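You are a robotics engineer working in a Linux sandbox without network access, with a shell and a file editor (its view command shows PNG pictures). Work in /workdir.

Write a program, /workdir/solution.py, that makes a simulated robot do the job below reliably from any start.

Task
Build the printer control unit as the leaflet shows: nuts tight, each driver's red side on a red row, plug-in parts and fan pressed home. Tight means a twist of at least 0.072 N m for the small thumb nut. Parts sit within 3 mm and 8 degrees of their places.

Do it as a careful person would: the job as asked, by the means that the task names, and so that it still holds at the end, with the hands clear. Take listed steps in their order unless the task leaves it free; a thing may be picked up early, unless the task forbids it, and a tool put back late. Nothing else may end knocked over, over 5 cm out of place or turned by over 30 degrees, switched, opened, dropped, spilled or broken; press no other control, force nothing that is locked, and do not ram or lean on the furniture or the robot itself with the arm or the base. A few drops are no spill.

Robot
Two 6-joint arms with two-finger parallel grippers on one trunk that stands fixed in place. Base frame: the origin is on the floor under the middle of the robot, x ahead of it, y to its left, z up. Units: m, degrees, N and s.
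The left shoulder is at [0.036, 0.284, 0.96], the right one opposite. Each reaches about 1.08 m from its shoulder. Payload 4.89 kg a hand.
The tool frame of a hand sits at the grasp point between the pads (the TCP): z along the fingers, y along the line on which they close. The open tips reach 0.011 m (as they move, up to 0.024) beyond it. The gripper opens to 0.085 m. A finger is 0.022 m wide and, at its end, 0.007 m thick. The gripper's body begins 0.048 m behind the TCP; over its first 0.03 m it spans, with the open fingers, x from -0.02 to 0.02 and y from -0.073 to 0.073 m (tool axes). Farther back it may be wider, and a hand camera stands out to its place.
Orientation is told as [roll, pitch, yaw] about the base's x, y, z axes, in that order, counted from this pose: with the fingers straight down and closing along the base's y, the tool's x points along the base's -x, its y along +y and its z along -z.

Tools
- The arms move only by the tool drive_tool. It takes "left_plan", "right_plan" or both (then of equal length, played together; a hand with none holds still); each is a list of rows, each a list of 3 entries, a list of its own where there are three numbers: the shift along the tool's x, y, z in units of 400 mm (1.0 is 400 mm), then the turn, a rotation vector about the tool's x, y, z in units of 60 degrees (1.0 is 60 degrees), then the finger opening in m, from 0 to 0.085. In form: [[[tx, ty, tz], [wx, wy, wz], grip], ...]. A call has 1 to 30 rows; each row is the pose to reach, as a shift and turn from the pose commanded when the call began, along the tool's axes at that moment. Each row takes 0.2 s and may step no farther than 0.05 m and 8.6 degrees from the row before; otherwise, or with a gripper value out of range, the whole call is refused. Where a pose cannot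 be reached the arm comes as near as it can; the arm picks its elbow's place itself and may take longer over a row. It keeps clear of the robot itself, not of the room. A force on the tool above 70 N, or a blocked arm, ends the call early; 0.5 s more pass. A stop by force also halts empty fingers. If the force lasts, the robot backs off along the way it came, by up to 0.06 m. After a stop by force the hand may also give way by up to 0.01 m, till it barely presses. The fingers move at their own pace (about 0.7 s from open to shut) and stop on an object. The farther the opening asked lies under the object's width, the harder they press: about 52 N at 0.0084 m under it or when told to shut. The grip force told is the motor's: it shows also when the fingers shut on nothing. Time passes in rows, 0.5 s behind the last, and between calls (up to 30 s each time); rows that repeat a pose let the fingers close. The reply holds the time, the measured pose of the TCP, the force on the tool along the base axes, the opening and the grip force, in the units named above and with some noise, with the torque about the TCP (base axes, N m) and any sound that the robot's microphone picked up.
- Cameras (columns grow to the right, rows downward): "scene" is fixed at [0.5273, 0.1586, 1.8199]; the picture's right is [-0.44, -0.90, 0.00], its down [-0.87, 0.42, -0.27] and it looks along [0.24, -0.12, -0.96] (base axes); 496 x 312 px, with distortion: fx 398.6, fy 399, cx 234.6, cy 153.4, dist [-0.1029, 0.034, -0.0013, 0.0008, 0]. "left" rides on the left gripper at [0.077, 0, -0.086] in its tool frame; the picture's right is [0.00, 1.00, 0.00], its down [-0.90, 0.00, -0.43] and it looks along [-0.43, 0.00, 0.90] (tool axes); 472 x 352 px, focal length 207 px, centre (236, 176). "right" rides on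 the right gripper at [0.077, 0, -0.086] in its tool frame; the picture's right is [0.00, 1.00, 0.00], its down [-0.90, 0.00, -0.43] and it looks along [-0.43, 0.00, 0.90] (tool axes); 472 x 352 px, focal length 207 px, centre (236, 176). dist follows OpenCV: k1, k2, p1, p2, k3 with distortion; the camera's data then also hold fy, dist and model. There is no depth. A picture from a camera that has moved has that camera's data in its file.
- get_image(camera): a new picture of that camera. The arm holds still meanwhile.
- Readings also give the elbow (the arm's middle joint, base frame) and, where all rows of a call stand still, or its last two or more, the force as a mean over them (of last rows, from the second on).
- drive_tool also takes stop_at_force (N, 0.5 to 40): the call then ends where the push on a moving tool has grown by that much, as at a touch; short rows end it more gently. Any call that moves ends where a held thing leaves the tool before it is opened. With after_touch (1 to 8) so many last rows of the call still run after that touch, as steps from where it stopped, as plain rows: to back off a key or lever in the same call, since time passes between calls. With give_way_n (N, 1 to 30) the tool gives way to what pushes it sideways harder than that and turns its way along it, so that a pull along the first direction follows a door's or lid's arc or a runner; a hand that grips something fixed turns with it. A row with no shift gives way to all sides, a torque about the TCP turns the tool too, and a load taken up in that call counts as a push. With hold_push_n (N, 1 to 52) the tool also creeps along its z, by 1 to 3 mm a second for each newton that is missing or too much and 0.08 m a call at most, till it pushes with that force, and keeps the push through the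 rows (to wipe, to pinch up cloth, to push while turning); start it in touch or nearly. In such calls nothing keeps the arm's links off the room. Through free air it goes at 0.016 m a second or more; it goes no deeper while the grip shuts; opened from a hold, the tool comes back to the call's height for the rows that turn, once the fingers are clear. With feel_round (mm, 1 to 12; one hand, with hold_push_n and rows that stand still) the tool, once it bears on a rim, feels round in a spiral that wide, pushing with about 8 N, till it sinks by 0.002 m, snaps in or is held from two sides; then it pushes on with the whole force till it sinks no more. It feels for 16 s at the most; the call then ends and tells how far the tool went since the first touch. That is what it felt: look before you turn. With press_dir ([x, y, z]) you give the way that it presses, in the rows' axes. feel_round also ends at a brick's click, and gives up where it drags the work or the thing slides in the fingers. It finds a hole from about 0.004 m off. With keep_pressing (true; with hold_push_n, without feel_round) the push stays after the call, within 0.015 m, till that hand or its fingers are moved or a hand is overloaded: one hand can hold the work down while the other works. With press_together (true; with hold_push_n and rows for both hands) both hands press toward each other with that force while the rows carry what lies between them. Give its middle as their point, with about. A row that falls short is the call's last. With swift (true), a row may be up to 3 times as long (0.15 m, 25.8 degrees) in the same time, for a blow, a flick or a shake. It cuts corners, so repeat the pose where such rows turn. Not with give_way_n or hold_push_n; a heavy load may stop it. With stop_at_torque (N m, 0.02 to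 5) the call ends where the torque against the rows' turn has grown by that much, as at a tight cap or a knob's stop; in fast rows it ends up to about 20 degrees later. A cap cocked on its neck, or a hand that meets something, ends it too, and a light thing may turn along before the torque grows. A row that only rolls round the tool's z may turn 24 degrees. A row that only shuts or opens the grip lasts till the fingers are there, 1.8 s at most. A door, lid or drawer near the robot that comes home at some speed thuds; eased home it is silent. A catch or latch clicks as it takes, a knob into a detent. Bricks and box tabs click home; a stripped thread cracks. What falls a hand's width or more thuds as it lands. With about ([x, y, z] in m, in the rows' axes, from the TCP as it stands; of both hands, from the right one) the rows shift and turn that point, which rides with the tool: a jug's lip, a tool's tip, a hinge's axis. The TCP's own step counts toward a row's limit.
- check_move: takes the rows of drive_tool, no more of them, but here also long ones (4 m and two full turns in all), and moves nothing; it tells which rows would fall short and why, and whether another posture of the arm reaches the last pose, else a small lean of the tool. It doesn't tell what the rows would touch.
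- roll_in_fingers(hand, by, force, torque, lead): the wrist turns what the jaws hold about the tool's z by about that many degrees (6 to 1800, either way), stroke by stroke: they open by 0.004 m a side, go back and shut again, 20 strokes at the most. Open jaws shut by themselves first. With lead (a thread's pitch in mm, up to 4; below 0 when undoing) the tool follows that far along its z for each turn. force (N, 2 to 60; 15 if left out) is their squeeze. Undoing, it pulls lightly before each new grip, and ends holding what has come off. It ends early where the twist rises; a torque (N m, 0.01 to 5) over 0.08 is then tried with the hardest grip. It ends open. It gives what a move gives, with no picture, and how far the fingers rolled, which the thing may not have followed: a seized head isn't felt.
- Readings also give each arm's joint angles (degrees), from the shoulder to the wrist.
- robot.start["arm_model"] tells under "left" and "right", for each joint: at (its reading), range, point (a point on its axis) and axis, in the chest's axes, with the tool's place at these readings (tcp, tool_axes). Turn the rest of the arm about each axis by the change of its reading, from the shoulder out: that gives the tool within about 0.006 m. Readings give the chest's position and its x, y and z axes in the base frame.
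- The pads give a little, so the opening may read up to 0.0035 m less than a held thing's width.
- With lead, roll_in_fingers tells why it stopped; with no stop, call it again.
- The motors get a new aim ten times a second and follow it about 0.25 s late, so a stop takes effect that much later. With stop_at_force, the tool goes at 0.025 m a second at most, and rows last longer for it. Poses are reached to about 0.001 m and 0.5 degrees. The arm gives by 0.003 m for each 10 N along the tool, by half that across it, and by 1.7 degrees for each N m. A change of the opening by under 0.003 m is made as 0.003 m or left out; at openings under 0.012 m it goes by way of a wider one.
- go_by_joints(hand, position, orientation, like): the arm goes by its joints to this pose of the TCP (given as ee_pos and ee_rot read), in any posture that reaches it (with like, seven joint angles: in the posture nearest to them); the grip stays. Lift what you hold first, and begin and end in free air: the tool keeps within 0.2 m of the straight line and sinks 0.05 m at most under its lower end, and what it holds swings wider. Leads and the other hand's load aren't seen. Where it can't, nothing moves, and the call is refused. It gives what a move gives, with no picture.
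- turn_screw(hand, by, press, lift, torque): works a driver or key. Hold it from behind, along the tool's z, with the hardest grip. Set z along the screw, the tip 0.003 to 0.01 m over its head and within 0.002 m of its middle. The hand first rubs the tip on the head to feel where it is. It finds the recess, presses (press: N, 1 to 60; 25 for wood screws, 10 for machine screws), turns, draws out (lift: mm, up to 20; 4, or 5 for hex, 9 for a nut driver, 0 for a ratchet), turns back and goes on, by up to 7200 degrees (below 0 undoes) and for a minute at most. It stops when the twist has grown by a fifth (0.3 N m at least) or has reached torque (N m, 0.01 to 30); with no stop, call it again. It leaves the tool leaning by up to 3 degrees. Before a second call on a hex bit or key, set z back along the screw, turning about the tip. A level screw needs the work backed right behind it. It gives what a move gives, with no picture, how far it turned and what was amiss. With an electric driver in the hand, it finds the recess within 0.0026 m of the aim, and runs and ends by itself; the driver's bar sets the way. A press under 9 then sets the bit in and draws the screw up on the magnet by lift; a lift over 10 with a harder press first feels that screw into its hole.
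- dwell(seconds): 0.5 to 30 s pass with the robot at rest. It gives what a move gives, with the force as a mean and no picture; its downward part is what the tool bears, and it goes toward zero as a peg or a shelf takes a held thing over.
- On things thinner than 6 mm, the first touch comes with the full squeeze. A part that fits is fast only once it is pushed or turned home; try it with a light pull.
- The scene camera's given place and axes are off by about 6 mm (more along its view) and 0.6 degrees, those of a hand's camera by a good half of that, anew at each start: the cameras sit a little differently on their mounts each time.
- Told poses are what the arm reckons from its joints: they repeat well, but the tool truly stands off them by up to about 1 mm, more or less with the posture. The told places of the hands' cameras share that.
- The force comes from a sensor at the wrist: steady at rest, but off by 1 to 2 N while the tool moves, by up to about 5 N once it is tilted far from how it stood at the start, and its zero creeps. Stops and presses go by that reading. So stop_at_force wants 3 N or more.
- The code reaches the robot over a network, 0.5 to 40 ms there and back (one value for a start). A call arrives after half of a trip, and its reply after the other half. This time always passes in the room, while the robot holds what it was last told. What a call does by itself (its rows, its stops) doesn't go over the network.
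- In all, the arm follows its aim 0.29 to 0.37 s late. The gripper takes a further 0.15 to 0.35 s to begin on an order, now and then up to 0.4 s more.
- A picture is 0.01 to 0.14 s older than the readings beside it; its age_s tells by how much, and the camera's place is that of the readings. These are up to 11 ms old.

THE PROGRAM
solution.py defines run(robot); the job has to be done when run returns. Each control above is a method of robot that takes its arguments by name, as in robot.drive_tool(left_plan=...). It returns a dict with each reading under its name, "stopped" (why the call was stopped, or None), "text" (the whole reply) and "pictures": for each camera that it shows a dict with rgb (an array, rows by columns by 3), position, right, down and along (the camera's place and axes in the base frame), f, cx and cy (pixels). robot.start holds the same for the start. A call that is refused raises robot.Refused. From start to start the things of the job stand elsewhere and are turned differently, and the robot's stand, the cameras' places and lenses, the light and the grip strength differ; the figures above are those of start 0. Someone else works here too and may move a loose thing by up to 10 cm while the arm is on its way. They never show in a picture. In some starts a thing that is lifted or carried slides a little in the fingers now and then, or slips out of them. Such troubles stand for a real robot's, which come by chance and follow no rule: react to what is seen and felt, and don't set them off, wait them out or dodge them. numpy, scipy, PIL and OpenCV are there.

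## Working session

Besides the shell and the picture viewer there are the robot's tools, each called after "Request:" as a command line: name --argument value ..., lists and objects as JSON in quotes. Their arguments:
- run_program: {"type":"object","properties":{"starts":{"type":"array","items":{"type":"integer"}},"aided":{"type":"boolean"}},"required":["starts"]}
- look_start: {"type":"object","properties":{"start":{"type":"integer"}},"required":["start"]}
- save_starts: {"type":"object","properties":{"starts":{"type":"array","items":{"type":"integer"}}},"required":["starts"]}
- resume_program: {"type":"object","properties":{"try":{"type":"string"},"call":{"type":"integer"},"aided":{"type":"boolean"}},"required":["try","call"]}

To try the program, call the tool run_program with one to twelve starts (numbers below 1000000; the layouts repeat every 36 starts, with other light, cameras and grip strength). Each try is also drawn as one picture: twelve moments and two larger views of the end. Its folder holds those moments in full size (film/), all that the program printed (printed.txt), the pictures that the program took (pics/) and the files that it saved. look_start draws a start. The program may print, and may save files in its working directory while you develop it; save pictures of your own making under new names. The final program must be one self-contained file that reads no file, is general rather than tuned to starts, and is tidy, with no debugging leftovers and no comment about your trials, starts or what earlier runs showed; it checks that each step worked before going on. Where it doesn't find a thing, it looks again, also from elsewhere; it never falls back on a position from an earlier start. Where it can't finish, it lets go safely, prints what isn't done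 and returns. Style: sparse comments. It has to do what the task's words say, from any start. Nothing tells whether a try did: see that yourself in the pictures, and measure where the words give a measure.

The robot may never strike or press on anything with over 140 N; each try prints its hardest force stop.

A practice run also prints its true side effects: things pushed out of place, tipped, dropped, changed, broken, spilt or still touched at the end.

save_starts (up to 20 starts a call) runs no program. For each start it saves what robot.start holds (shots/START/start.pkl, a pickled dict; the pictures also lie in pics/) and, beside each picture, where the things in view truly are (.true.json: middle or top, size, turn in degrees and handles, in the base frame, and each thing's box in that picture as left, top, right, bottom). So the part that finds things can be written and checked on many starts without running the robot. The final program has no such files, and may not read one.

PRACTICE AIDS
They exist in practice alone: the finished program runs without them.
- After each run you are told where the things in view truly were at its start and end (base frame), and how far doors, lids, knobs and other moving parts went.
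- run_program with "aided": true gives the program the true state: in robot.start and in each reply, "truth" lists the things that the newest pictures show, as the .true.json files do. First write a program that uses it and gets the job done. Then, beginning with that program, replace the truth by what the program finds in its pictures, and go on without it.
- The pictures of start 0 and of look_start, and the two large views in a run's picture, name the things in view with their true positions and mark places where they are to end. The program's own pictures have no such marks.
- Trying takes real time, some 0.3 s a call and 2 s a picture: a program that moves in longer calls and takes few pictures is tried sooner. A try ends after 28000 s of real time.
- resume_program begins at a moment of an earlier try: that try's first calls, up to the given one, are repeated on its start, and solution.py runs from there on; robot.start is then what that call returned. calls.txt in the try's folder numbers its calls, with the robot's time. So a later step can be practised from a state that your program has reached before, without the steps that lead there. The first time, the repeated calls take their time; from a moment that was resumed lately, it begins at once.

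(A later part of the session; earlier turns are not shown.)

```bash
cd /workdir; ls; wc -l dev/*.py; cat dev/p1_geo.py dev/p2_shape.py dev/p3_models.py
```

```text
__pycache__
dev
pics
runs
shots
solution.py
start0
tools
v
    39 dev/base0.py
    86 dev/base1.py
     1 dev/cp.py
    67 dev/debug.py
    13 dev/e1.py
    30 dev/e2.py
    37 dev/e3.py
    41 dev/e4.py
    20 dev/e5.py
    61 dev/fitparts.py
    17 dev/g1.py
    17 dev/g2.py
    18 dev/g3.py
    18 dev/g4.py
    15 dev/g5.py
     2 dev/g6.py
    79 dev/p1_geo.py
   146 dev/p2_shape.py
   141 dev/p3_models.py
   263 dev/p4_vision.py
   142 dev/p5_arm.py
   334 dev/p6_scene.py
    79 dev/p7_grasps.py
   407 dev/p8_job.py
   328 dev/p9_build.py
  2401 total
"""Builds the printer control unit: standoffs, mainboard, nuts, drivers, fuses, relay, plugs, fan."""
import contextlib
import functools
import itertools

import cv2
import numpy as np
from scipy.spatial.transform import Rotation

MM = 0.001
DEG = np.pi / 180
X, Y, Z = np.eye(3)
HANDS = ('left', 'right')
OTHER = {'left': 'right', 'right': 'left'}


# ---------------------------------------------------------------- geometry

def unit(v):
    return v / np.maximum(np.linalg.norm(v, axis=-1, keepdims=True), 1e-12)


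def rot(vector):
    return cv2.Rodrigues(np.array(vector, float))[0]


def rotvec(R):
    return Rotation.from_matrix(R[:3, :3]).as_rotvec()


def frame(p=(0, 0, 0), R=None):
    T = np.eye(4)
    T[:3, 3] = p
    if R is not None:
        T[:3, :3] = R[:3, :3]
    return T


def spin(axis, degrees):
    return frame(R=rot(axis * degrees * DEG))


def inv(T):
    return np.linalg.inv(T)


def apply(T, points):
    return np.asarray(points) @ T[:3, :3].T + T[:3, 3]


def shifted(T, by):
    return frame(by) @ T


def nudged(T, step):
    """T shifted by step[:3] and turned about its own origin by step[3:], in the outer axes."""
    return frame(T[:3, 3] + step[:3], rot(step[3:6]) @ T[:3, :3])


def axes(y, z):
    return np.stack([np.cross(y, z), y, z], 1)


def gap(A, B):
    """Distance in mm and angle in degrees between two poses."""
    return np.linalg.norm(A[:3, 3] - B[:3, 3]) / MM, np.linalg.norm(rotvec(inv(A) @ B)) / DEG


def heading(T):
    return np.arctan2(T[1, 0], T[0, 0]) / DEG


DOWN = np.diag([-1.0, 1.0, -1.0])


def downward(p, yaw=0.0, pitch=0.0):
    return frame(p, rot(Z * yaw * DEG) @ rot(Y * pitch * DEG) @ DOWN)


# ---------------------------------------------------------------- shapes

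SIGNS = ('red', 'blue', 'green', 'warm', 'orange', 'bright', 'dark', 'odd')
COLOURS = {  # typical look, the sign in a picture that speaks for it, how much that counts, and the level it must reach
    'table': ((125, 125, 125), 'odd', 0, 0), 'case': ((124, 124, 124), 'odd', 0, 0), 'deck': ((85, 85, 85), 'odd', 0, 0),
    'red': ((200, 50, 55), 'red', 1, 0.4), 'blue': ((40, 95, 200), 'blue', 1, 0.4),
    'green': ((60, 190, 100), 'green', 1, 0.5), 'yellow': ((215, 185, 45), 'warm', 1, 0.5),
    'brass': ((170, 125, 35), 'warm', 1, 0.5), 'pins': ((170, 125, 35), 'warm', 0.6, 0.15),
    'gold': ((220, 205, 130), 'warm', 1, 0.5), 'orange': ((215, 110, 45), 'orange', 1, 0.5),
    'pcb': ((30, 90, 70), 'green', 0.2, 0.4), 'white': ((130, 130, 130), 'bright', 1, 0.45),
    'pale': ((200, 200, 200), 'odd', 0, 0), 'steel': ((125, 125, 125), 'odd', 0.4, 0.4),
    'black': ((40, 40, 40), 'dark', 0.5, 0.25), 'hole': ((15, 15, 15), 'dark', 0.6, 0.3)}
TINT = {name: i for i, name in enumerate(COLOURS)}
LOOK_OF, SAY_OF, BAR_OF = (np.array([colour[k] for colour in COLOURS.values()], np.float32) for k in (0, 2, 3))
SIGN_OF = np.array([SIGNS.index(colour[1]) for colour in COLOURS.values()])


def box(colour, x, y, sx, sy, z0, z1, bevel=0.0, trust=1.0, sides=4):
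    return TINT[colour], (x - sx / 2, y - sy / 2, z0), (x + sx / 2, y + sy / 2, z1), bevel, trust, sides


def rod(colour, x, y, d, z0, z1, trust=1.0):
    return box(colour, x, y, d, d, z0, z1, trust=trust, sides=28)


def sphere(count):
    z, turn = np.linspace(-1, 1, 2 * count + 1)[1::2], np.arange(count) * np.pi * (3 - 5 ** 0.5)
    return np.stack([np.sqrt(1 - z * z) * np.cos(turn), np.sqrt(1 - z * z) * np.sin(turn), z], 1)


DIRECTIONS = sphere(240)


class Shape:
    """Boxes and upright cylinders, given in mm. trust tells how well a solid's outline shows."""

    def __init__(self, solids):
        self.solids = list(solids)
        self.tint, lo, hi, bevel, self.trust, sides = (np.array(c) for c in zip(*self.solids))
        self.round, self.bevel = sides > 4, bevel * MM
        self.mid, self.half = (lo + hi) / 2 * MM, (hi - lo) / 2 * MM
        self.centre, self.extent = (hi.max(0) + lo.min(0)) / 2 * MM, (hi.max(0) - lo.min(0)) / 2 * MM
        edges = []
        for i, n in enumerate(sides):
            half, a = self.half[i] - self.bevel[i], np.arange(n) * 2 * np.pi / n
            normal = np.stack([np.cos(a), np.sin(a), 0 * a], 1)
            after = np.roll(normal, -1, 0)
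            ring = self.mid[i] + (normal + after) / (1 + np.cos(2 * np.pi / n)) * half
            before, up, ups = np.roll(ring, 1, 0), Z * half[2], np.tile(Z, (n, 1))
            for group in ((ring - up, ring + up, normal, after), (before + up, ring + up, normal, ups),
                          (before - up, ring - up, normal, -ups)):
                edges.append(np.hstack(group + (np.full((n, 1), i),)))
        edges = np.vstack(edges)
        self.corners, self.edges = edges[:, :3], edges[self.trust[edges[:, 12].astype(int)] > 0]
        self.radius = np.linalg.norm(self.corners - self.centre, axis=1).max() + bevel.max() * MM

    def cast(self, eye, rays):
        """Distance along each ray to the first solid, and that solid's number."""
        rays = np.where(np.abs(rays) < 1e-9, 1e-9, rays).astype(np.float32)
        near, far = np.float32(0), np.float32(np.inf)
        for k in range(3):
            centre = np.outer(1 / rays[:, k], (self.mid[:, k] - eye[k]).astype(np.float32))
            span = np.outer(1 / np.abs(rays[:, k]), self.half[:, k].astype(np.float32))
            near, far = np.maximum(near, centre - span), np.minimum(far, centre + span)
        if self.round.any():
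            r = self.round
            to, flat = self.mid[r, :2] - eye[:2], rays[:, :2].astype(float)
            size = (flat ** 2).sum(1, keepdims=True)
            centre = flat @ to.T / size
            span = centre ** 2 - ((to ** 2).sum(1) - self.half[r, 0] ** 2) / size
            span = np.sign(span) * np.sqrt(np.abs(span))
            near[:, r], far[:, r] = np.maximum(near[:, r], centre - span), np.minimum(far[:, r], centre + span)
        near[near > far] = np.inf
        return near.min(1), near.argmin(1)

    def distance(self, points):
        """Signed distance of each point from the shape."""
        q = np.abs(points[..., None, :] - self.mid) - self.half
        if self.round.any():
            r = self.round
            q[..., r, 0] = np.linalg.norm(q[..., r, :2] + self.half[r, :2], axis=-1) - self.half[r, 0]
            q[..., r, 1] = -1
        return (np.linalg.norm(np.maximum(q, 0), axis=-1) + np.minimum(q.max(-1), 0)).min(-1)

    def outline(self, eye, spacing):
        """Points on the solids' outlines as seen from eye: place, outward direction, solid, weight."""
        a, b, n1, n2 = (self.edges[:, k:k + 3] for k in (0, 3, 6, 9))
        solid, sight = self.edges[:, 12].astype(int), eye - a
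        pick = np.flatnonzero(((sight * n1).sum(1) > self.bevel[solid]) != ((sight * n2).sum(1) > self.bevel[solid]))
        length = np.linalg.norm(unit(a - eye) - unit(b - eye), axis=1)[pick] / spacing
        count = np.maximum(np.round(length), 1).astype(int)
        edge = np.repeat(pick, count)
        part = (np.arange(count.sum()) - np.repeat(count.cumsum() - count, count) + 0.5) / np.repeat(count, count)
        points = a[edge] + (b - a)[edge] * part[:, None]
        out = unit(np.cross((b - a)[edge], points - eye))
        out *= np.sign((out * (n1 + n2)[edge]).sum(1, keepdims=True))
        solid = solid[edge]
        weight = np.repeat(length / count, count) * self.trust[solid]
        return points + out * self.bevel[solid, None], out, solid, weight

    def patches(self, spacing):
        """The open surface in small patches: middles, normals, areas in mm2 and solids."""
        groups = []
        for i, (mid, half) in enumerate(zip(self.mid, self.half)):
            ticks = [(np.arange(n) + 0.5) * 2 / n - 1 for n in np.ceil(2 * half / spacing).astype(int)]
            for k, side in itertools.product((2,) if self.round[i] else range(3), (-1, 1)):
                grid = np.array(list(itertools.product(*ticks[:k], [side], *ticks[k + 1:])))
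                area = 4 * half.prod() / half[k] / len(grid)
                grid = grid[(np.linalg.norm(grid[:, :2], axis=1) < 1) | ~self.round[i]]
                groups.append((mid + grid * half, np.eye(3)[k] * side, area, i))
            if self.round[i]:
                count = 3 * len(ticks[0])
                grid = np.array([(np.cos(a), np.sin(a), z) for a in np.arange(count) * 2 * np.pi / count for z in ticks[2]])
                groups.append((mid + grid * half, grid * (1, 1, 0), 4 * np.pi * half[0] * half[2] / len(grid), i))
        table = np.vstack([np.hstack([p, np.broadcast_to(n, p.shape), np.tile((area / MM ** 2, i), (len(p), 1))])
                           for p, n, area, i in groups])
        table = table[(self.distance(table[:, :3] + table[:, 3:6] * 1e-5) > 0) & (table[:, 6] > 0.5)]
        return table[:, :3], table[:, 3:6], table[:, 6], table[:, 7].astype(int)

    def dots(self):
        """Points all over the surface, edges included."""
        groups, spacing = [], np.clip(self.radius / 10, 3 * MM, 6 * MM)
        for mid, half, is_round in zip(self.mid, self.half, self.round):
            grid = np.array(list(itertools.product(*(np.linspace(-1, 1, int(2 * h / spacing) + 2) for h in half))))
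            grid = grid[np.abs(grid).max(1) == 1]
            if is_round:
                grid[:, :2] /= np.maximum(np.linalg.norm(grid[:, :2], axis=1, keepdims=True), 1)
            if half.min() > 0.2 * MM:
                groups.append(mid + grid * half)
        return np.vstack(groups)

    def skin(self):
        """The patches of telling colours: middles, normals, colours, and what each counts from each direction."""
        points, normals, area, solid = self.patches(np.clip(self.radius / 9, 1.6 * MM, 4.5 * MM))
        say = SAY_OF[self.tint[solid]] * area
        points, normals, tint, say = (a[say > 0] for a in (points, normals, self.tint[solid], say))
        counts = []
        for direction in DIRECTIONS:
            eye = self.centre + direction * 0.8
            visible = self.cast(eye, unit(points - eye))[0] > np.linalg.norm(points - eye, axis=1) - 0.1 * MM
            counts.append(say * visible * np.maximum(normals @ direction, 0))
        return points.astype(np.float32), normals.astype(np.float32), tint, np.array(counts, np.float32)


# ---------------------------------------------------------------- the things of the job (mm)

BOTH = (-1, 1)
STUDS = [(79 * i, 19 * j) for i in BOTH for j in BOTH]
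DECK, BLOCK_TOP, STUD_TOP, STANDOFF_TOP, PCB_TOP, SOCKET_TOP = 36, 44, 56, 12, 1.6, 9.7
SOCKETS = {
    'driver': [(x, 14.5) for x in (-39, -13, 13, 39)], 'red fuse': [(-50, -15)], 'blue fuse': [(-27, -15)],
    'plug': [(27, -17), (51, -17)], 'relay': [(0, -17)]}


def mark(colour, x, y, sx, sy, z, trust=1.0, sides=4):
    return box(colour, x, y, sx, sy, z - 0.1, z + 0.02, trust=trust, sides=sides)


def supply_solids():
    yield box('case', 0, 0, 215, 115, 0, 31, trust=0.15)
    yield box('deck', 0, 0, 207.5, 109, 31, DECK, trust=0.3)
    yield mark('gold', -60, -45, 40.4, 12.4, DECK)
    for j in BOTH:
        yield box('orange', 0, 44 * j, 40.2, 12, DECK, BLOCK_TOP)
        yield mark('hole', 0, 44 * j, 30.3, 3.2, BLOCK_TOP, 0.3)
    for x, y in STUDS:
        yield rod('steel', x, y, 3.6, DECK, STUD_TOP)


def board_solids():
    top = SOCKET_TOP
    yield box('pcb', 0, 0, 180, 56, 0, PCB_TOP, trust=0.5)
    yield mark('yellow', 0, -26.85, 140.8, 2.5, PCB_TOP)
    for x, y in STUDS:
        yield mark('gold', x, y, 11.5, 11.5, PCB_TOP, sides=28)
    for x, y in SOCKETS['driver']:
        yield box('red', x - 6.35, y, 4.7, 22.5, PCB_TOP, top)
        yield box('black', x + 2.35, y, 12.6, 22.5, PCB_TOP, top - 0.05, trust=0.5)
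    for colour in ('red', 'blue'):
        x, y = SOCKETS[colour + ' fuse'][0]
        yield box(colour, x, y, 9.3, 20.9, PCB_TOP, top)
        yield mark('hole', x, y, 1.55, 14.6, top)
    x, y = SOCKETS['relay'][0]
    yield box('yellow', x, y, 17.5, 15, PCB_TOP, top)
    for i in BOTH:
        yield mark('hole', x + 4 * i, y, 1.5, 6.6, top)
    for x, y in SOCKETS['plug']:
        yield box('green', x, y, 11.3, 15.5, PCB_TOP, top)
        yield mark('hole', x, y, 6.5, 11.1, top)


def driver_solids():
    yield box('blue', 0, 0, 9.4, 14.2, 4.6, 16)
    yield box('pale', 0, 0, 10.2, 20.3, 2.5, 4.5, trust=0.3)
    for i, colour in zip(BOTH, ('red', 'black')):
        yield box(colour, 6.35 * i, 0, 2.55, 20.5, 0, 4.6)
        yield box('pins', 6.35 * i, 0, 0.64, 18.4, -6, 0, trust=0)


def fuse_solids(colour):
    yield box(colour, 0, 0, 3.9, 18.3, 0, 10.2, 0.2)
    yield box(colour, 0, 0, 5.2, 19.2, 10.2, 12.5, 0.2)
    for j in BOTH:
        yield box('steel', 0, 4.65 * j, 0.7, 5.3, -6.3, 0, trust=0.5)


def relay_solids():
    yield box('yellow', 0, 0, 16.2, 14.8, 2, 20.2, 0.3)
    yield box('black', 0, 0, 16.1, 14.6, 0, 2)
    for i in BOTH:
        yield box('steel', 4 * i, 0, 0.8, 6, -7, 0, trust=0.2)


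def plug_solids():
    yield box('green', 0, 0, 12.1, 15.9, 0, 13.9, 0.2)
    yield box('green', 0, 0, 5.8, 10.8, -7.1, 0)
    for j in BOTH:
        yield box('black', 6.05, 3.8 * j, 0.1, 3.9, 2.9, 7.8)


def fan_solids():
    yield box('orange', 0, 0, 44, 93.8, 35.9, 40.1)
    yield box('black', 0, 0, 40, 40, 40.1, 50, trust=0.5)
    for j in BOTH:
        yield box('orange', 0, 44.15 * j, 44, 5.5, 0, 35.9)
        yield box('orange', 0, 44 * j, 30, 2.7, -6.9, 0)


def caddy_solids():
    yield box('case', 0, 0, 186, 88, 0, 5, trust=0)
    for x in (-66, -22, 22, 66):
        yield box('case', x, 26, 21.5, 26.5, 5, 12, trust=0)
        yield from (mark('hole', x + 6.35 * i, 26, 2.6, 19.5, 12) for i in BOTH)
    for x, sx, sy in ((-80, 13, 26), (-40, 13, 26), (0, 20.5, 20), (40, 15.5, 21), (80, 15.5, 21)):
        yield box('case', x, -26, sx, sy, 5, 12, trust=0)
    yield from (mark('hole', x, -26, 2.6, 15.5, 12) for x in (-80, -40))
    yield from (mark('hole', x, -26, 2.6, 7.5, 12) for x in (-4, 4))
    yield from (mark('hole', x, -26, 8, 12, 12) for x in (40, 80))


SHAPES = {kind: Shape(solids) for kind, solids in {
    'supply': supply_solids(), 'board': board_solids(), 'caddy': caddy_solids(), 'fan': fan_solids(),
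    'driver': driver_solids(), 'relay': relay_solids(), 'plug': plug_solids(),
    'rest': [box('table', 0, 0, 122, 50, -12, 0, trust=0)], 'red fuse': fuse_solids('red'), 'blue fuse': fuse_solids('blue'),
    'standoff': [rod('white', 0, 0, 12.9, 0, 12)] + [mark('hole', 0, 0, 4.8, 4.8, z, sides=28) for z in (0.08, 12)],
    'large nut': [rod('brass', 0, 0, 23, 4, 12), rod('brass', 0, 0, 14, 0, 4), mark('hole', 0, 0, 6, 6, 12, sides=28)],
    'nut': [rod('brass', 0, 0, 15.5, 4.3, 12), rod('brass', 0, 0, 10, 0, 4.3)]
    + [mark('hole', 0, 0, 4.6, 4.6, z, sides=28) for z in (0.08, 12)]}.items()}

SUSPECTS = {  # the loose things that a patch of colour may belong to
    'orange': ('fan',), 'blue': ('driver', 'blue fuse'), 'green': ('plug',), 'red': ('red fuse', 'driver'),
    'warm': ('relay', 'nut', 'large nut', 'driver'), 'bright': ('standoff',)}
RESTS = {  # the directions in a thing that can point up when it lies still, the likeliest first
    'supply': [Z], 'board': [Z], 'fan': [X, Y, Z, -Z], 'relay': [Y, X, -Z], 'plug': [X, -X, Y, -Y, -Z],
    'driver': [unit(side - Z / 4) for side in (X, -X, Y, -Y)] + [unit(side + Z / 6) for side in (X, -X)] + [Z, -Z],
    'red fuse': [unit(X + Z / 20), Z], 'blue fuse': [unit(X + Z / 20), Z],
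    'standoff': [Z, X], 'nut': [Z, -Z, X], 'large nut': [Z]}
ROUND, FUSES, FIXTURES = ('standoff', 'nut', 'large nut'), ('red fuse', 'blue fuse'), ('supply', 'caddy', 'rest', 'other')
STANDING = ROUND + ('board', 'fan')

CAMERA = frame([0.077, 0, -0.0863], axes(unit(np.array([-0.903, 0, -0.43])), unit(np.array([-0.43, 0, 0.903]))))


def fingertip(opening):
    """How far the fingertips lie beyond the TCP, in mm."""
    return np.sqrt(57.15 ** 2 - (opening / 2 - 6) ** 2) - 32.85


@functools.lru_cache(maxsize=200)
def gripper(opening):
    """The hand in its tool frame: rubber, plate and backing of each finger, the links, the body, the camera."""
    g, tip, solids = opening / 2, fingertip(opening) - 0.4, []
    reach = np.linspace(g + 30, 63 + g / 4, 3)
    for j in BOTH:
        solids += [box('black', 0, j * (g + 0.65), 22, 1.3, tip - 37.5, tip),
                   box('steel', 0, j * (g + 3.9), 22, 5.2, tip - 37.5, tip),
                   box('black', 0, j * (g + 9.65), 15, 6.3, tip - 37.5, tip - 6.8, trust=0.4),
                   box('black', 0, j * (g + 9), 28, 20, tip - 48, tip - 37.5, trust=0)]
        inner = np.linspace(g - 1, min(g, 14) + 5, 3)
        solids += [box('black', 0, j * (a + b) / 2, 39, b - a, tip - 62 - 19 * k, tip - 42 - 19 * k, trust=0)
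                   for k, (a, b) in enumerate(zip(inner, reach))]
    return Shape(solids + [box('black', 0, 0, 44, 72, -80, -48, trust=0), box('black', 0, 0, 44, 130, -100, -75, trust=0),
                           rod('black', 0, 0, 84, -290, -80, trust=0), box('black', 66, 0, 56, 32, -125, -91, trust=0)])
```

```bash
cd /workdir; cat dev/p4_vision.py dev/p5_arm.py
```

```text
# ---------------------------------------------------------------- seeing

OPPONENT = np.array([[0.3, 0.59, 0.11], [0.7, -0.7, 0], [0.4, 0.4, -0.8]], np.float32)
HUES = {  # middle and half width in degrees, least saturation
    'red': (357, 14, 0.13), 'blue': (220, 24, 0.19), 'green': (143, 32, 0.11), 'warm': (47, 15, 0.13), 'orange': (23, 10, 0.15)}


def edge_channels():
    """For each pair of inner and outer colour, the mix of channels that steps down across their edge."""
    value = LOOK_OF @ OPPONENT.T
    step = value[:, None] - value[None]
    coloured = np.linalg.norm(step[..., 1:], axis=-1) > 30
    coloured[TINT['hole']] = coloured[:, TINT['hole']] = False
    channel = unit(step * np.where(coloured[..., None], (0.15, 1, 1), (1, 0, 0)))
    unsigned = ~coloured & (np.abs(step[..., 0]) < 50)
    channel[unsigned] = (1, 0, 0)
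    return channel, unsigned


CHANNEL, UNSIGNED = edge_channels()


def ramp(value, low, high):
    return np.clip((value - low) / (high - low), 0, 1)


def neutral(rgb):
    """The picture with its commonest tint made grey."""
    some = rgb[::4, ::4].reshape(-1, 3)
    some = some[(some.min(1) > 45) & (some.max(1) < 245)]
    cast, ratio = np.zeros(3), np.log(some / some.mean(1, keepdims=True))
    for width in (0.25, 0.12, 0.06, 0.04):
        grey = np.linalg.norm(ratio - cast, axis=1) < width
        cast = np.median(ratio[grey], 0) if grey.sum() > 50 else cast
    return np.minimum(rgb * np.exp(cast.max() - cast).astype(np.float32), 255)


def streak(degrees, half=18):
    end = np.round(half * np.array([np.cos(degrees * DEG), np.sin(degrees * DEG)])).astype(int)
    return cv2.line(np.zeros((2 * half + 1,) * 2, np.uint8), (half - end).tolist(), (half + end).tolist(), 1)


class View:
    """A picture from a hand's camera."""

    def __init__(self, picture, arm):
        rgb = neutral(picture['rgb'].astype(np.float32))
        self.rgb, self.image = rgb.round().astype(np.uint8), rgb @ OPPONENT.T
        self.f, self.centre = picture['f'], np.array([picture['cx'], picture['cy']]) - 0.5
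        self.size = np.array(self.rgb.shape[1::-1])
        told = Rotation.from_matrix(np.stack([picture[k] for k in ('right', 'down', 'along')], 1)).as_matrix()
        self.arm, self.tool = arm, frame(arm.pose[:3, 3], told @ CAMERA[:3, :3].T)
        self.gripper = gripper(round(max(arm.width, 0), 1))

    @property
    def pose(self):
        return self.tool @ self.arm.mount

    def pixels(self, points):
        """Picture coordinates of points in the camera's frame."""
        return self.centre + self.f * points[..., :2] / np.maximum(points[..., 2:], 1e-3)

    def project(self, points):
        return self.pixels(apply(inv(self.pose), points))

    def rays(self, uv):
        return unit(np.concatenate([(uv - self.centre) / self.f, np.ones_like(uv[..., :1], float)], -1))

    def on_plane(self, uv, z):
        pose = self.pose
        ray = self.rays(np.asarray(uv, float)) @ pose[:3, :3].T
        return pose[:3, 3] + ray * (np.expand_dims(z, -1) - pose[2, 3]) / np.minimum(ray[..., 2:], -1e-3)

    def within(self, uv, margin=2):
        return ((uv >= margin) & (uv <= self.size - 1 - margin)).all(-1)

    @staticmethod
    def sample(image, uv):
        uv = uv.astype(np.float32)
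        return cv2.remap(image, uv[..., 0], uv[..., 1], cv2.INTER_LINEAR)

    def covered(self, things):
        """Mask of the pixels that these shapes, posed in the base frame, fill."""
        uv = np.mgrid[1:self.size[1]:3, 1:self.size[0]:3][::-1].transpose(1, 2, 0)
        depth = first_hit([(shape, inv(self.pose) @ T) for shape, T in things], self.rays(uv.reshape(-1, 2)))[0]
        mask = np.isfinite(depth).reshape(uv.shape[:2]).repeat(3, 0).repeat(3, 1)
        return np.pad(mask, (0, 2), 'edge')[:self.size[1], :self.size[0]].astype(np.uint8)

    def free(self):
        """Mask of the pixels that the hand leaves free."""
        return (1 - self.covered([(self.gripper, self.tool)])).astype(np.float32)

    def signs(self):
        """For each of SIGNS, how much each pixel shows it, from 0 to 255."""
        hue, saturation, value = cv2.split(cv2.cvtColor(cv2.GaussianBlur(self.rgb.astype(np.float32), (0, 0), 0.6), cv2.COLOR_RGB2HSV))
        strength = saturation * value / (value / 4 + 90)
        vivid, maps = ramp(strength, 0.2, 0.4), []
        for middle, half, least in HUES.values():
            tinted = strength * ramp(np.abs((hue - middle + 180) % 360 - 180), half + 4, half - 3)
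            nearby = cv2.dilate(tinted, np.ones((5, 5), np.uint8))
            maps.append(ramp(tinted, least, least + 0.2) * ramp(tinted / (nearby + 1e-3), 0.35, 0.7))
        light = self.image[..., 0]
        filled = np.where(self.free > 0, light, np.median(light[self.free > 0]))
        ground = cv2.medianBlur(np.clip(filled, 0, 255).astype(np.uint8), 51).astype(np.float32)
        smooth = cv2.medianBlur(light.astype(np.uint8), 3)
        around = np.max([cv2.morphologyEx(smooth, cv2.MORPH_OPEN, streak(a)) for a in range(0, 180, 15)], 0).astype(np.float32)
        bright = ramp((light - around) / np.clip(np.minimum(0.7 * around + 15, 255 - around), 25, None), 0.12, 0.45) * (1 - vivid)
        dark = ramp(1 - light / (ground + 1), 0.15, 0.5)
        odd = ramp(np.abs(light - ground) / (ground + 20), 0.03, 0.25) * (1 - vivid)
        return (np.array(maps + [bright, dark, odd]) * self.free * 255).astype(np.uint8)

    def evidence(self):
        """The signs, one above the other. Glare counts a little for any colour, and orange for its neighbours."""
        share = np.eye(len(SIGNS), dtype=np.float32)
        share[:5, SIGNS.index('bright')] = 0.35
        share[[SIGNS.index('red'), SIGNS.index('warm')], SIGNS.index('orange')] = 0.45
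        return np.minimum(np.tensordot(share, self.signs, 1), 255).astype(np.uint8).reshape(-1, self.size[0])

    @functools.lru_cache(maxsize=72)
    def blobs(self, sign):
        """Patches that show a sign: the pixels of each."""
        mask = (self.signs[SIGNS.index(sign)] > 127).astype(np.uint8)
        mask = cv2.morphologyEx(mask, cv2.MORPH_CLOSE, np.ones((3, 3), np.uint8))
        count, labels, stats, _ = cv2.connectedComponentsWithStats(mask)
        return [np.argwhere(labels == k)[:, ::-1] for k in range(1, count) if stats[k, 4] >= 12]

    def shows(self, point, radius=0.0):
        """Whether a ball lies in the free part of the picture."""
        seen = apply(inv(self.pose), point) + radius * np.array([(0, 0, 0), X, -X, Y, -Y])
        uv = self.pixels(seen)
        return bool(self.within(uv).all() and self.sample(self.free, uv[None]).min() > 0.5)


def first_hit(things, rays):
    """Depth and colour that rays from the camera meet; things are (shape, pose in the camera)."""
    depth, tint = np.full(len(rays), np.inf), np.zeros(len(rays), int)
    for shape, T in things:
        centre = apply(T, shape.centre)
        some = np.flatnonzero(centre @ centre - (rays @ centre) ** 2 < shape.radius ** 2)
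        if len(some):
            d, solid = shape.cast(inv(T)[:3, 3], rays[some] @ T[:3, :3])
            nearer = d < depth[some]
            depth[some[nearer]], tint[some[nearer]] = d[nearer], shape.tint[solid[nearer]]
    return depth, tint


def skin_counts(shape, poses, view):
    """What each patch of the shape's skin counts in this view, for each pose."""
    _, normals, tint, counts = shape.skin
    sight = np.einsum('nij,ni->nj', poses[:, :3, :3], view.pose[:3, 3] - poses[:, :3, 3]) - shape.centre
    counts, bright = counts[(sight @ DIRECTIONS.T).argmax(1)], tint == TINT['white']
    counts[:, bright] *= ramp(poses[:, 2, :3] @ normals[bright].T, 0.1, 0.5)
    return counts


def agreement(shape, poses, views):
    """For each pose, the area in mm2 whose colour agrees less the area where it doesn't, and their sum."""
    points, _, tint, _ = shape.skin
    score, area = np.zeros((2, len(poses)))
    for view in views:
        T = (inv(view.pose) @ poses).astype(np.float32)
        seen = T[:, :3, :3] @ points.T + T[:, :3, 3:]
        scale = np.float32(view.f) / np.maximum(seen[:, 2], np.float32(1e-3))
        u, v = (seen[:, k] * scale + np.float32(view.centre[k]) for k in (0, 1))
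        counts = skin_counts(shape, poses, view) * cv2.remap(view.free, u, v, cv2.INTER_NEAREST)
        rows = np.clip(v, 0, view.size[1] - 1) + SIGN_OF[tint] * view.size[1]
        shown = cv2.remap(view.evidence, u, rows.astype(np.float32), cv2.INTER_LINEAR) / np.float32(255)
        score, area = score + 2 * (counts * (shown - BAR_OF[tint])).sum(1), area + counts.sum(1)
    return score, area


def climb(shape, T, views, spreads, rounds=5, count=48, along=np.eye(4)):
    """Random search round a pose for the best agreement; spreads are in mm and degrees, along the given axes."""
    spreads, random = np.array(spreads) * np.repeat((MM, DEG), 3), np.random.default_rng(1)
    for scale in 0.65 ** np.arange(rounds):
        steps = random.normal(size=(count, 6)) * spreads * scale @ np.kron(np.eye(2), along[:3, :3].T)
        steps[0] = 0
        poses = np.tile(T, (count, 1, 1))
        poses[:, :3, :3] = Rotation.from_rotvec(steps[:, 3:]).as_matrix() @ T[:3, :3]
        poses[:, :3, 3] = apply(T, shape.centre) + steps[:, :3] - poses[:, :3, :3] @ shape.centre
        score, area = agreement(shape, poses, views)
        T = poses[score.argmax()]
    return T, score.max(), score.max() / max(area[score.argmax()], 1)


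def find_edges(view, shape, T, others, reach):
    """Looks for the shape's outline within reach pixels of where the pose T (in the camera) puts it."""
    points, out, solid, weight = shape.outline(inv(T)[:3, 3], (1.6 if shape.radius < 0.04 else 3) / view.f)
    seen = apply(T, points)
    uv = view.pixels(seen)
    normal = unit(view.pixels(apply(T, points + out * 1e-4)) - uv)
    keep = view.within(uv, reach + 2) & (seen[:, 2] > 0.02)
    points, solid, weight, seen, uv, normal = (a[keep] for a in (points, solid, weight, seen, uv, normal))
    things, distance, inner = [(shape, T)] + others, np.linalg.norm(seen, axis=1), shape.tint[solid]
    depth_in, tint_in = first_hit(things, view.rays(uv - normal * 0.7))
    depth_out, outer = first_hit(things, view.rays(uv + normal * 1.0))
    keep = (tint_in == inner) & (outer != inner) & (depth_out > distance - 3 * MM) & (depth_in > distance - 6 * MM)
    if shape is not view.gripper:
        for side in BOTH:
            keep &= np.isinf(first_hit([(view.gripper, inv(view.arm.mount))], view.rays(uv + normal * side))[0])
    points, weight, uv, normal, inner, outer = (a[keep] for a in (points, weight, uv, normal, inner, outer))
    if not len(points):
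        return points, uv, normal, weight, weight
    offsets = np.arange(-reach - 2, reach + 2.1, 0.5)
    profile = view.sample(view.image, uv[:, None] + normal[:, None] * offsets[:, None])
    profile = (profile * CHANNEL[inner, outer][:, None]).sum(-1).astype(np.float32)
    slope = cv2.filter2D(profile, -1, np.array([[0.1, 0.25, 0.2, 0, -0.2, -0.25, -0.1]], np.float32))
    slope = np.where(UNSIGNED[inner, outer][:, None], np.abs(slope), slope)
    left, mid, right = slope[:, 2:-4], slope[:, 3:-3], slope[:, 4:-2]
    score = np.where((mid >= left) & (mid > right), mid, 0) * np.exp(-(offsets[3:-3] / reach) ** 2)
    best, row = score.argmax(1), np.arange(len(points))
    left, mid, right = left[row, best], mid[row, best], right[row, best]
    offset = offsets[3:-3][best] + 0.25 * (right - left) / np.maximum(2 * mid - left - right, 1e-6)
    strength = np.where(score[row, best] > 0, mid, 0)
    offset = np.where(strength > 0, offset, 0)
    return points, uv + normal * offset[:, None], normal, weight, strength ** 2 / (strength ** 2 + 6 ** 2)


class Fit:
    """Least squares on outlines.

    Each term is (view, shape, pose in that camera as a function of x, other things in the base frame).
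    x has a zero-mean prior with the given spreads. quality is the share of the outline that was found.
    """

    def __init__(self, terms, spreads, reaches):
        def errors(x):
            return np.concatenate([((view.pixels(apply(pose(x), f[0])) - f[1]) * f[2]).sum(1)
                                   for (view, _, pose, _), f in zip(terms, found)])

        x = np.zeros(len(spreads))
        for reach in reaches:
            found = [find_edges(view, shape, pose(x), [(s, inv(view.pose) @ T) for s, T in others], reach)
                     for view, shape, pose, others in terms]
            weight, clear = (np.concatenate([f[k] for f in found]) for k in (3, 4))
            error, step = errors(x), np.zeros(len(x))
            J = np.stack([(errors(x + change * 1e-3) - error) / 1e-3 for change in np.diag(spreads)], 1)
            for scale in reach * np.array([1, 0.6, 0.4, 0.3, 0.25]):
                w = weight * clear / (1 + ((error + J @ step) / scale) ** 2) ** 2
                step = -np.linalg.solve(J.T @ (J * w[:, None]) + np.eye(len(x)), J.T @ (w * error) + x / spreads)
            x = x + step * spreads
        self.x, self.support = x, (weight * clear * np.exp(-errors(x) ** 2 / 0.8)).sum()
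        self.length = max(weight.sum(), 10)
        self.quality = self.support / self.length


def refine(shape, T, views, spreads, others=(), pivot=None, reaches=(4, 2.5, 2)):
    """Fits a pose to the outline. spreads, in mm and degrees, count along and about the pivot's axes."""
    pivot = frame(apply(T, shape.centre)) if pivot is None else pivot
    rest = inv(pivot) @ T

    def moved(start):
        return lambda x: start @ frame(x[:3], rot(x[3:])) @ rest

    fit = Fit([(view, shape, moved(inv(view.pose) @ pivot), others) for view in views],
              np.array(spreads) * np.repeat((MM, DEG), 3), reaches)
    fit.pose = moved(pivot)(fit.x)
    return fit


# ---------------------------------------------------------------- arms

UPPER_ARM, FOREARM, SIDESTEP, WRIST, HAND = 0.425, 0.392, 0.134, 0.1, 0.242
SHOULDER = np.array([0.06, 0.42, 0.96])
JOINT_LOW = np.array([-165, -90, 13, -60, 14, -171])
JOINT_HIGH = np.array([165, 108, 160, 268, 165, 171])
YIELD = 0.56 * MM
MIRROR = {'left': np.ones(3), 'right': np.array([1.0, -1.0, 1.0])}


class Setback(Exception):
    """A step did not go as planned and has to be taken up anew."""


class Missing(Setback):
    """A thing that is needed has to be searched for."""


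class Moved(Setback):
    """The supply or the board has to be found anew."""


def joints(hand, T):
    """Joint angles for a tool pose."""
    x, z, p = (T[:3, k] * MIRROR[hand] for k in (0, 2, 3))
    w = p - HAND * z - SHOULDER
    pan = -np.arcsin(min(SIDESTEP / np.hypot(w[0], w[1]), 1)) - np.arctan2(w[1], w[0])
    ahead, side = np.array([np.cos(pan), -np.sin(pan), 0]), np.array([np.sin(pan), np.cos(pan), 0])
    n = unit(np.cross(z, side))
    w = w - WRIST * n
    bend = ((w @ ahead) ** 2 + w[2] ** 2 - UPPER_ARM ** 2 - FOREARM ** 2) / (2 * UPPER_ARM * FOREARM)
    elbow = np.arccos(np.clip(bend, -1, 1))
    lift = np.arctan2(w @ ahead, w[2]) - np.arctan2(FOREARM * np.sin(elbow), UPPER_ARM + FOREARM * bend)
    return np.array([pan, lift, elbow, lift + elbow - np.arctan2(-n[2], n @ ahead), np.arccos(-z @ side),
                     np.arctan2(np.cross(n, x) @ z, -n @ x)]) / DEG


def tool_pose(hand, q):
    pan, lift, elbow, pitch, swing, roll = q * DEG
    ahead, side = np.array([np.cos(pan), -np.sin(pan), 0]), np.array([np.sin(pan), np.cos(pan), 0])
    n = ahead * np.cos(lift + elbow - pitch) - Z * np.sin(lift + elbow - pitch)
    z = np.cross(side, n) * np.sin(swing) - side * np.cos(swing)
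    x = np.cross(z, n) * np.sin(roll) - n * np.cos(roll)
    p = SHOULDER - side * SIDESTEP + n * WRIST + z * HAND
    for length, angle in ((UPPER_ARM, lift), (FOREARM, lift + elbow)):
        p = p + length * (ahead * np.sin(angle) + Z * np.cos(angle))
    x, z, p = (v * MIRROR[hand] for v in (x, z, p))
    return frame(p, axes(np.cross(z, x), z))


def straight(A, B, step=40, turn=7.5):
    """Poses from just after A to B, at most step mm and turn degrees apart."""
    distance, angle = gap(A, B)
    count = max(int(np.ceil(max(distance / step, angle / turn))), 1)
    change = np.concatenate([B[:3, 3] - A[:3, 3], rotvec(B @ inv(A))])
    return [nudged(A, change * k / count) for k in range(1, count + 1)]


class Arm:
    """One arm with its gripper and camera. Openings are in mm."""

    def __init__(self, robot, hand, readings):
        self.robot, self.hand, self.readings = robot, hand, readings
        self.opening = min(self.width, 85)
        self.mount = CAMERA
        self.held, self.hold, self.span = None, None, 0

    @property
    def pose(self):
        turn = Rotation.from_euler('xyz', self.readings[self.hand + '_ee_rot'], degrees=True)
        return frame(self.readings[self.hand + '_ee_pos'], turn.as_matrix() @ DOWN)

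    @property
    def width(self):
        return self.readings[self.hand + '_grip_width'] / MM

    @property
    def force(self):
        return np.array(self.readings[self.hand + '_ft_force'])

    @property
    def gripping(self):
        """Whether the fingers stand as far apart as the thing that they were to close on."""
        return max(self.span - 3.8, 0.8) < self.width < self.span + 2.5

    def spans(self, point):
        """Whether the hand can work at a point from straight above."""
        return joints(self.hand, downward(point + Z * 0.03))[2] > JOINT_LOW[2] + 6

    def leeway(self, *poses):
        """How many degrees the joints stay inside their limits at these poses; negative where the wrist hangs low."""
        q = np.array([joints(self.hand, T) for T in poses])
        wrist = WRIST * np.sin(q @ (0, DEG, DEG, -DEG, 0, 0)) - HAND * np.array([T[2, 2] for T in poses])
        return min((q - JOINT_LOW).min(), (JOINT_HIGH - q).min(), (wrist.min() - 0.125) / MM)

    def call(self, control, **arguments):
        try:
            reply = getattr(self.robot, control)(**arguments)
        except self.robot.Refused as refusal:
            raise Setback(f'{control} was refused: {refusal}')
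        self.readings.update(reply)
        return reply

    def follow(self, path, opening=None, **options):
        """Drives through the poses; returns why the arm stopped early, if it did."""
        self.opening = self.opening if opening is None else float(np.clip(opening, 0, 85))
        while path:
            back, rows = inv(self.pose), []
            for T in path[:30]:
                turn = rotvec(back @ T) / DEG
                if rows and np.linalg.norm(turn) > 160:
                    break
                rows.append([((back @ T)[:3, 3] / 0.4).tolist(), (turn / 60).tolist(), self.opening * MM])
            path = path[len(rows):]
            stopped = self.call('drive_tool', **{self.hand + '_plan': rows}, **options)['stopped']
            if stopped:
                return stopped
        return None

    def line(self, T, opening=None, step=40, rest=0, **options):
        return self.follow(straight(self.pose, T, step) + [T] * rest, opening, **options)

    def settle(self, T):
        for _ in range(3):
            distance, angle = gap(self.pose, T)
            if distance < 0.3 and angle < 0.25:
                break
            self.line(T, step=5)

    def push(self, force, **options):
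        """Presses straight down until nothing gives any more, and eases off again."""
        reply = self.follow([self.pose] * (3 if options else 9), hold_push_n=force, press_dir=(-self.pose[2, :3]).tolist(), **options)
        if not reply and self.force[2] > 4:
            self.line(shifted(self.pose, Z * (self.force[2] - 2) * YIELD), step=5)

    def grip(self, opening):
        self.follow([self.pose], opening)

    def look(self):
        return View(self.robot.get_image(camera=self.hand)['pictures'][self.hand], self)
```

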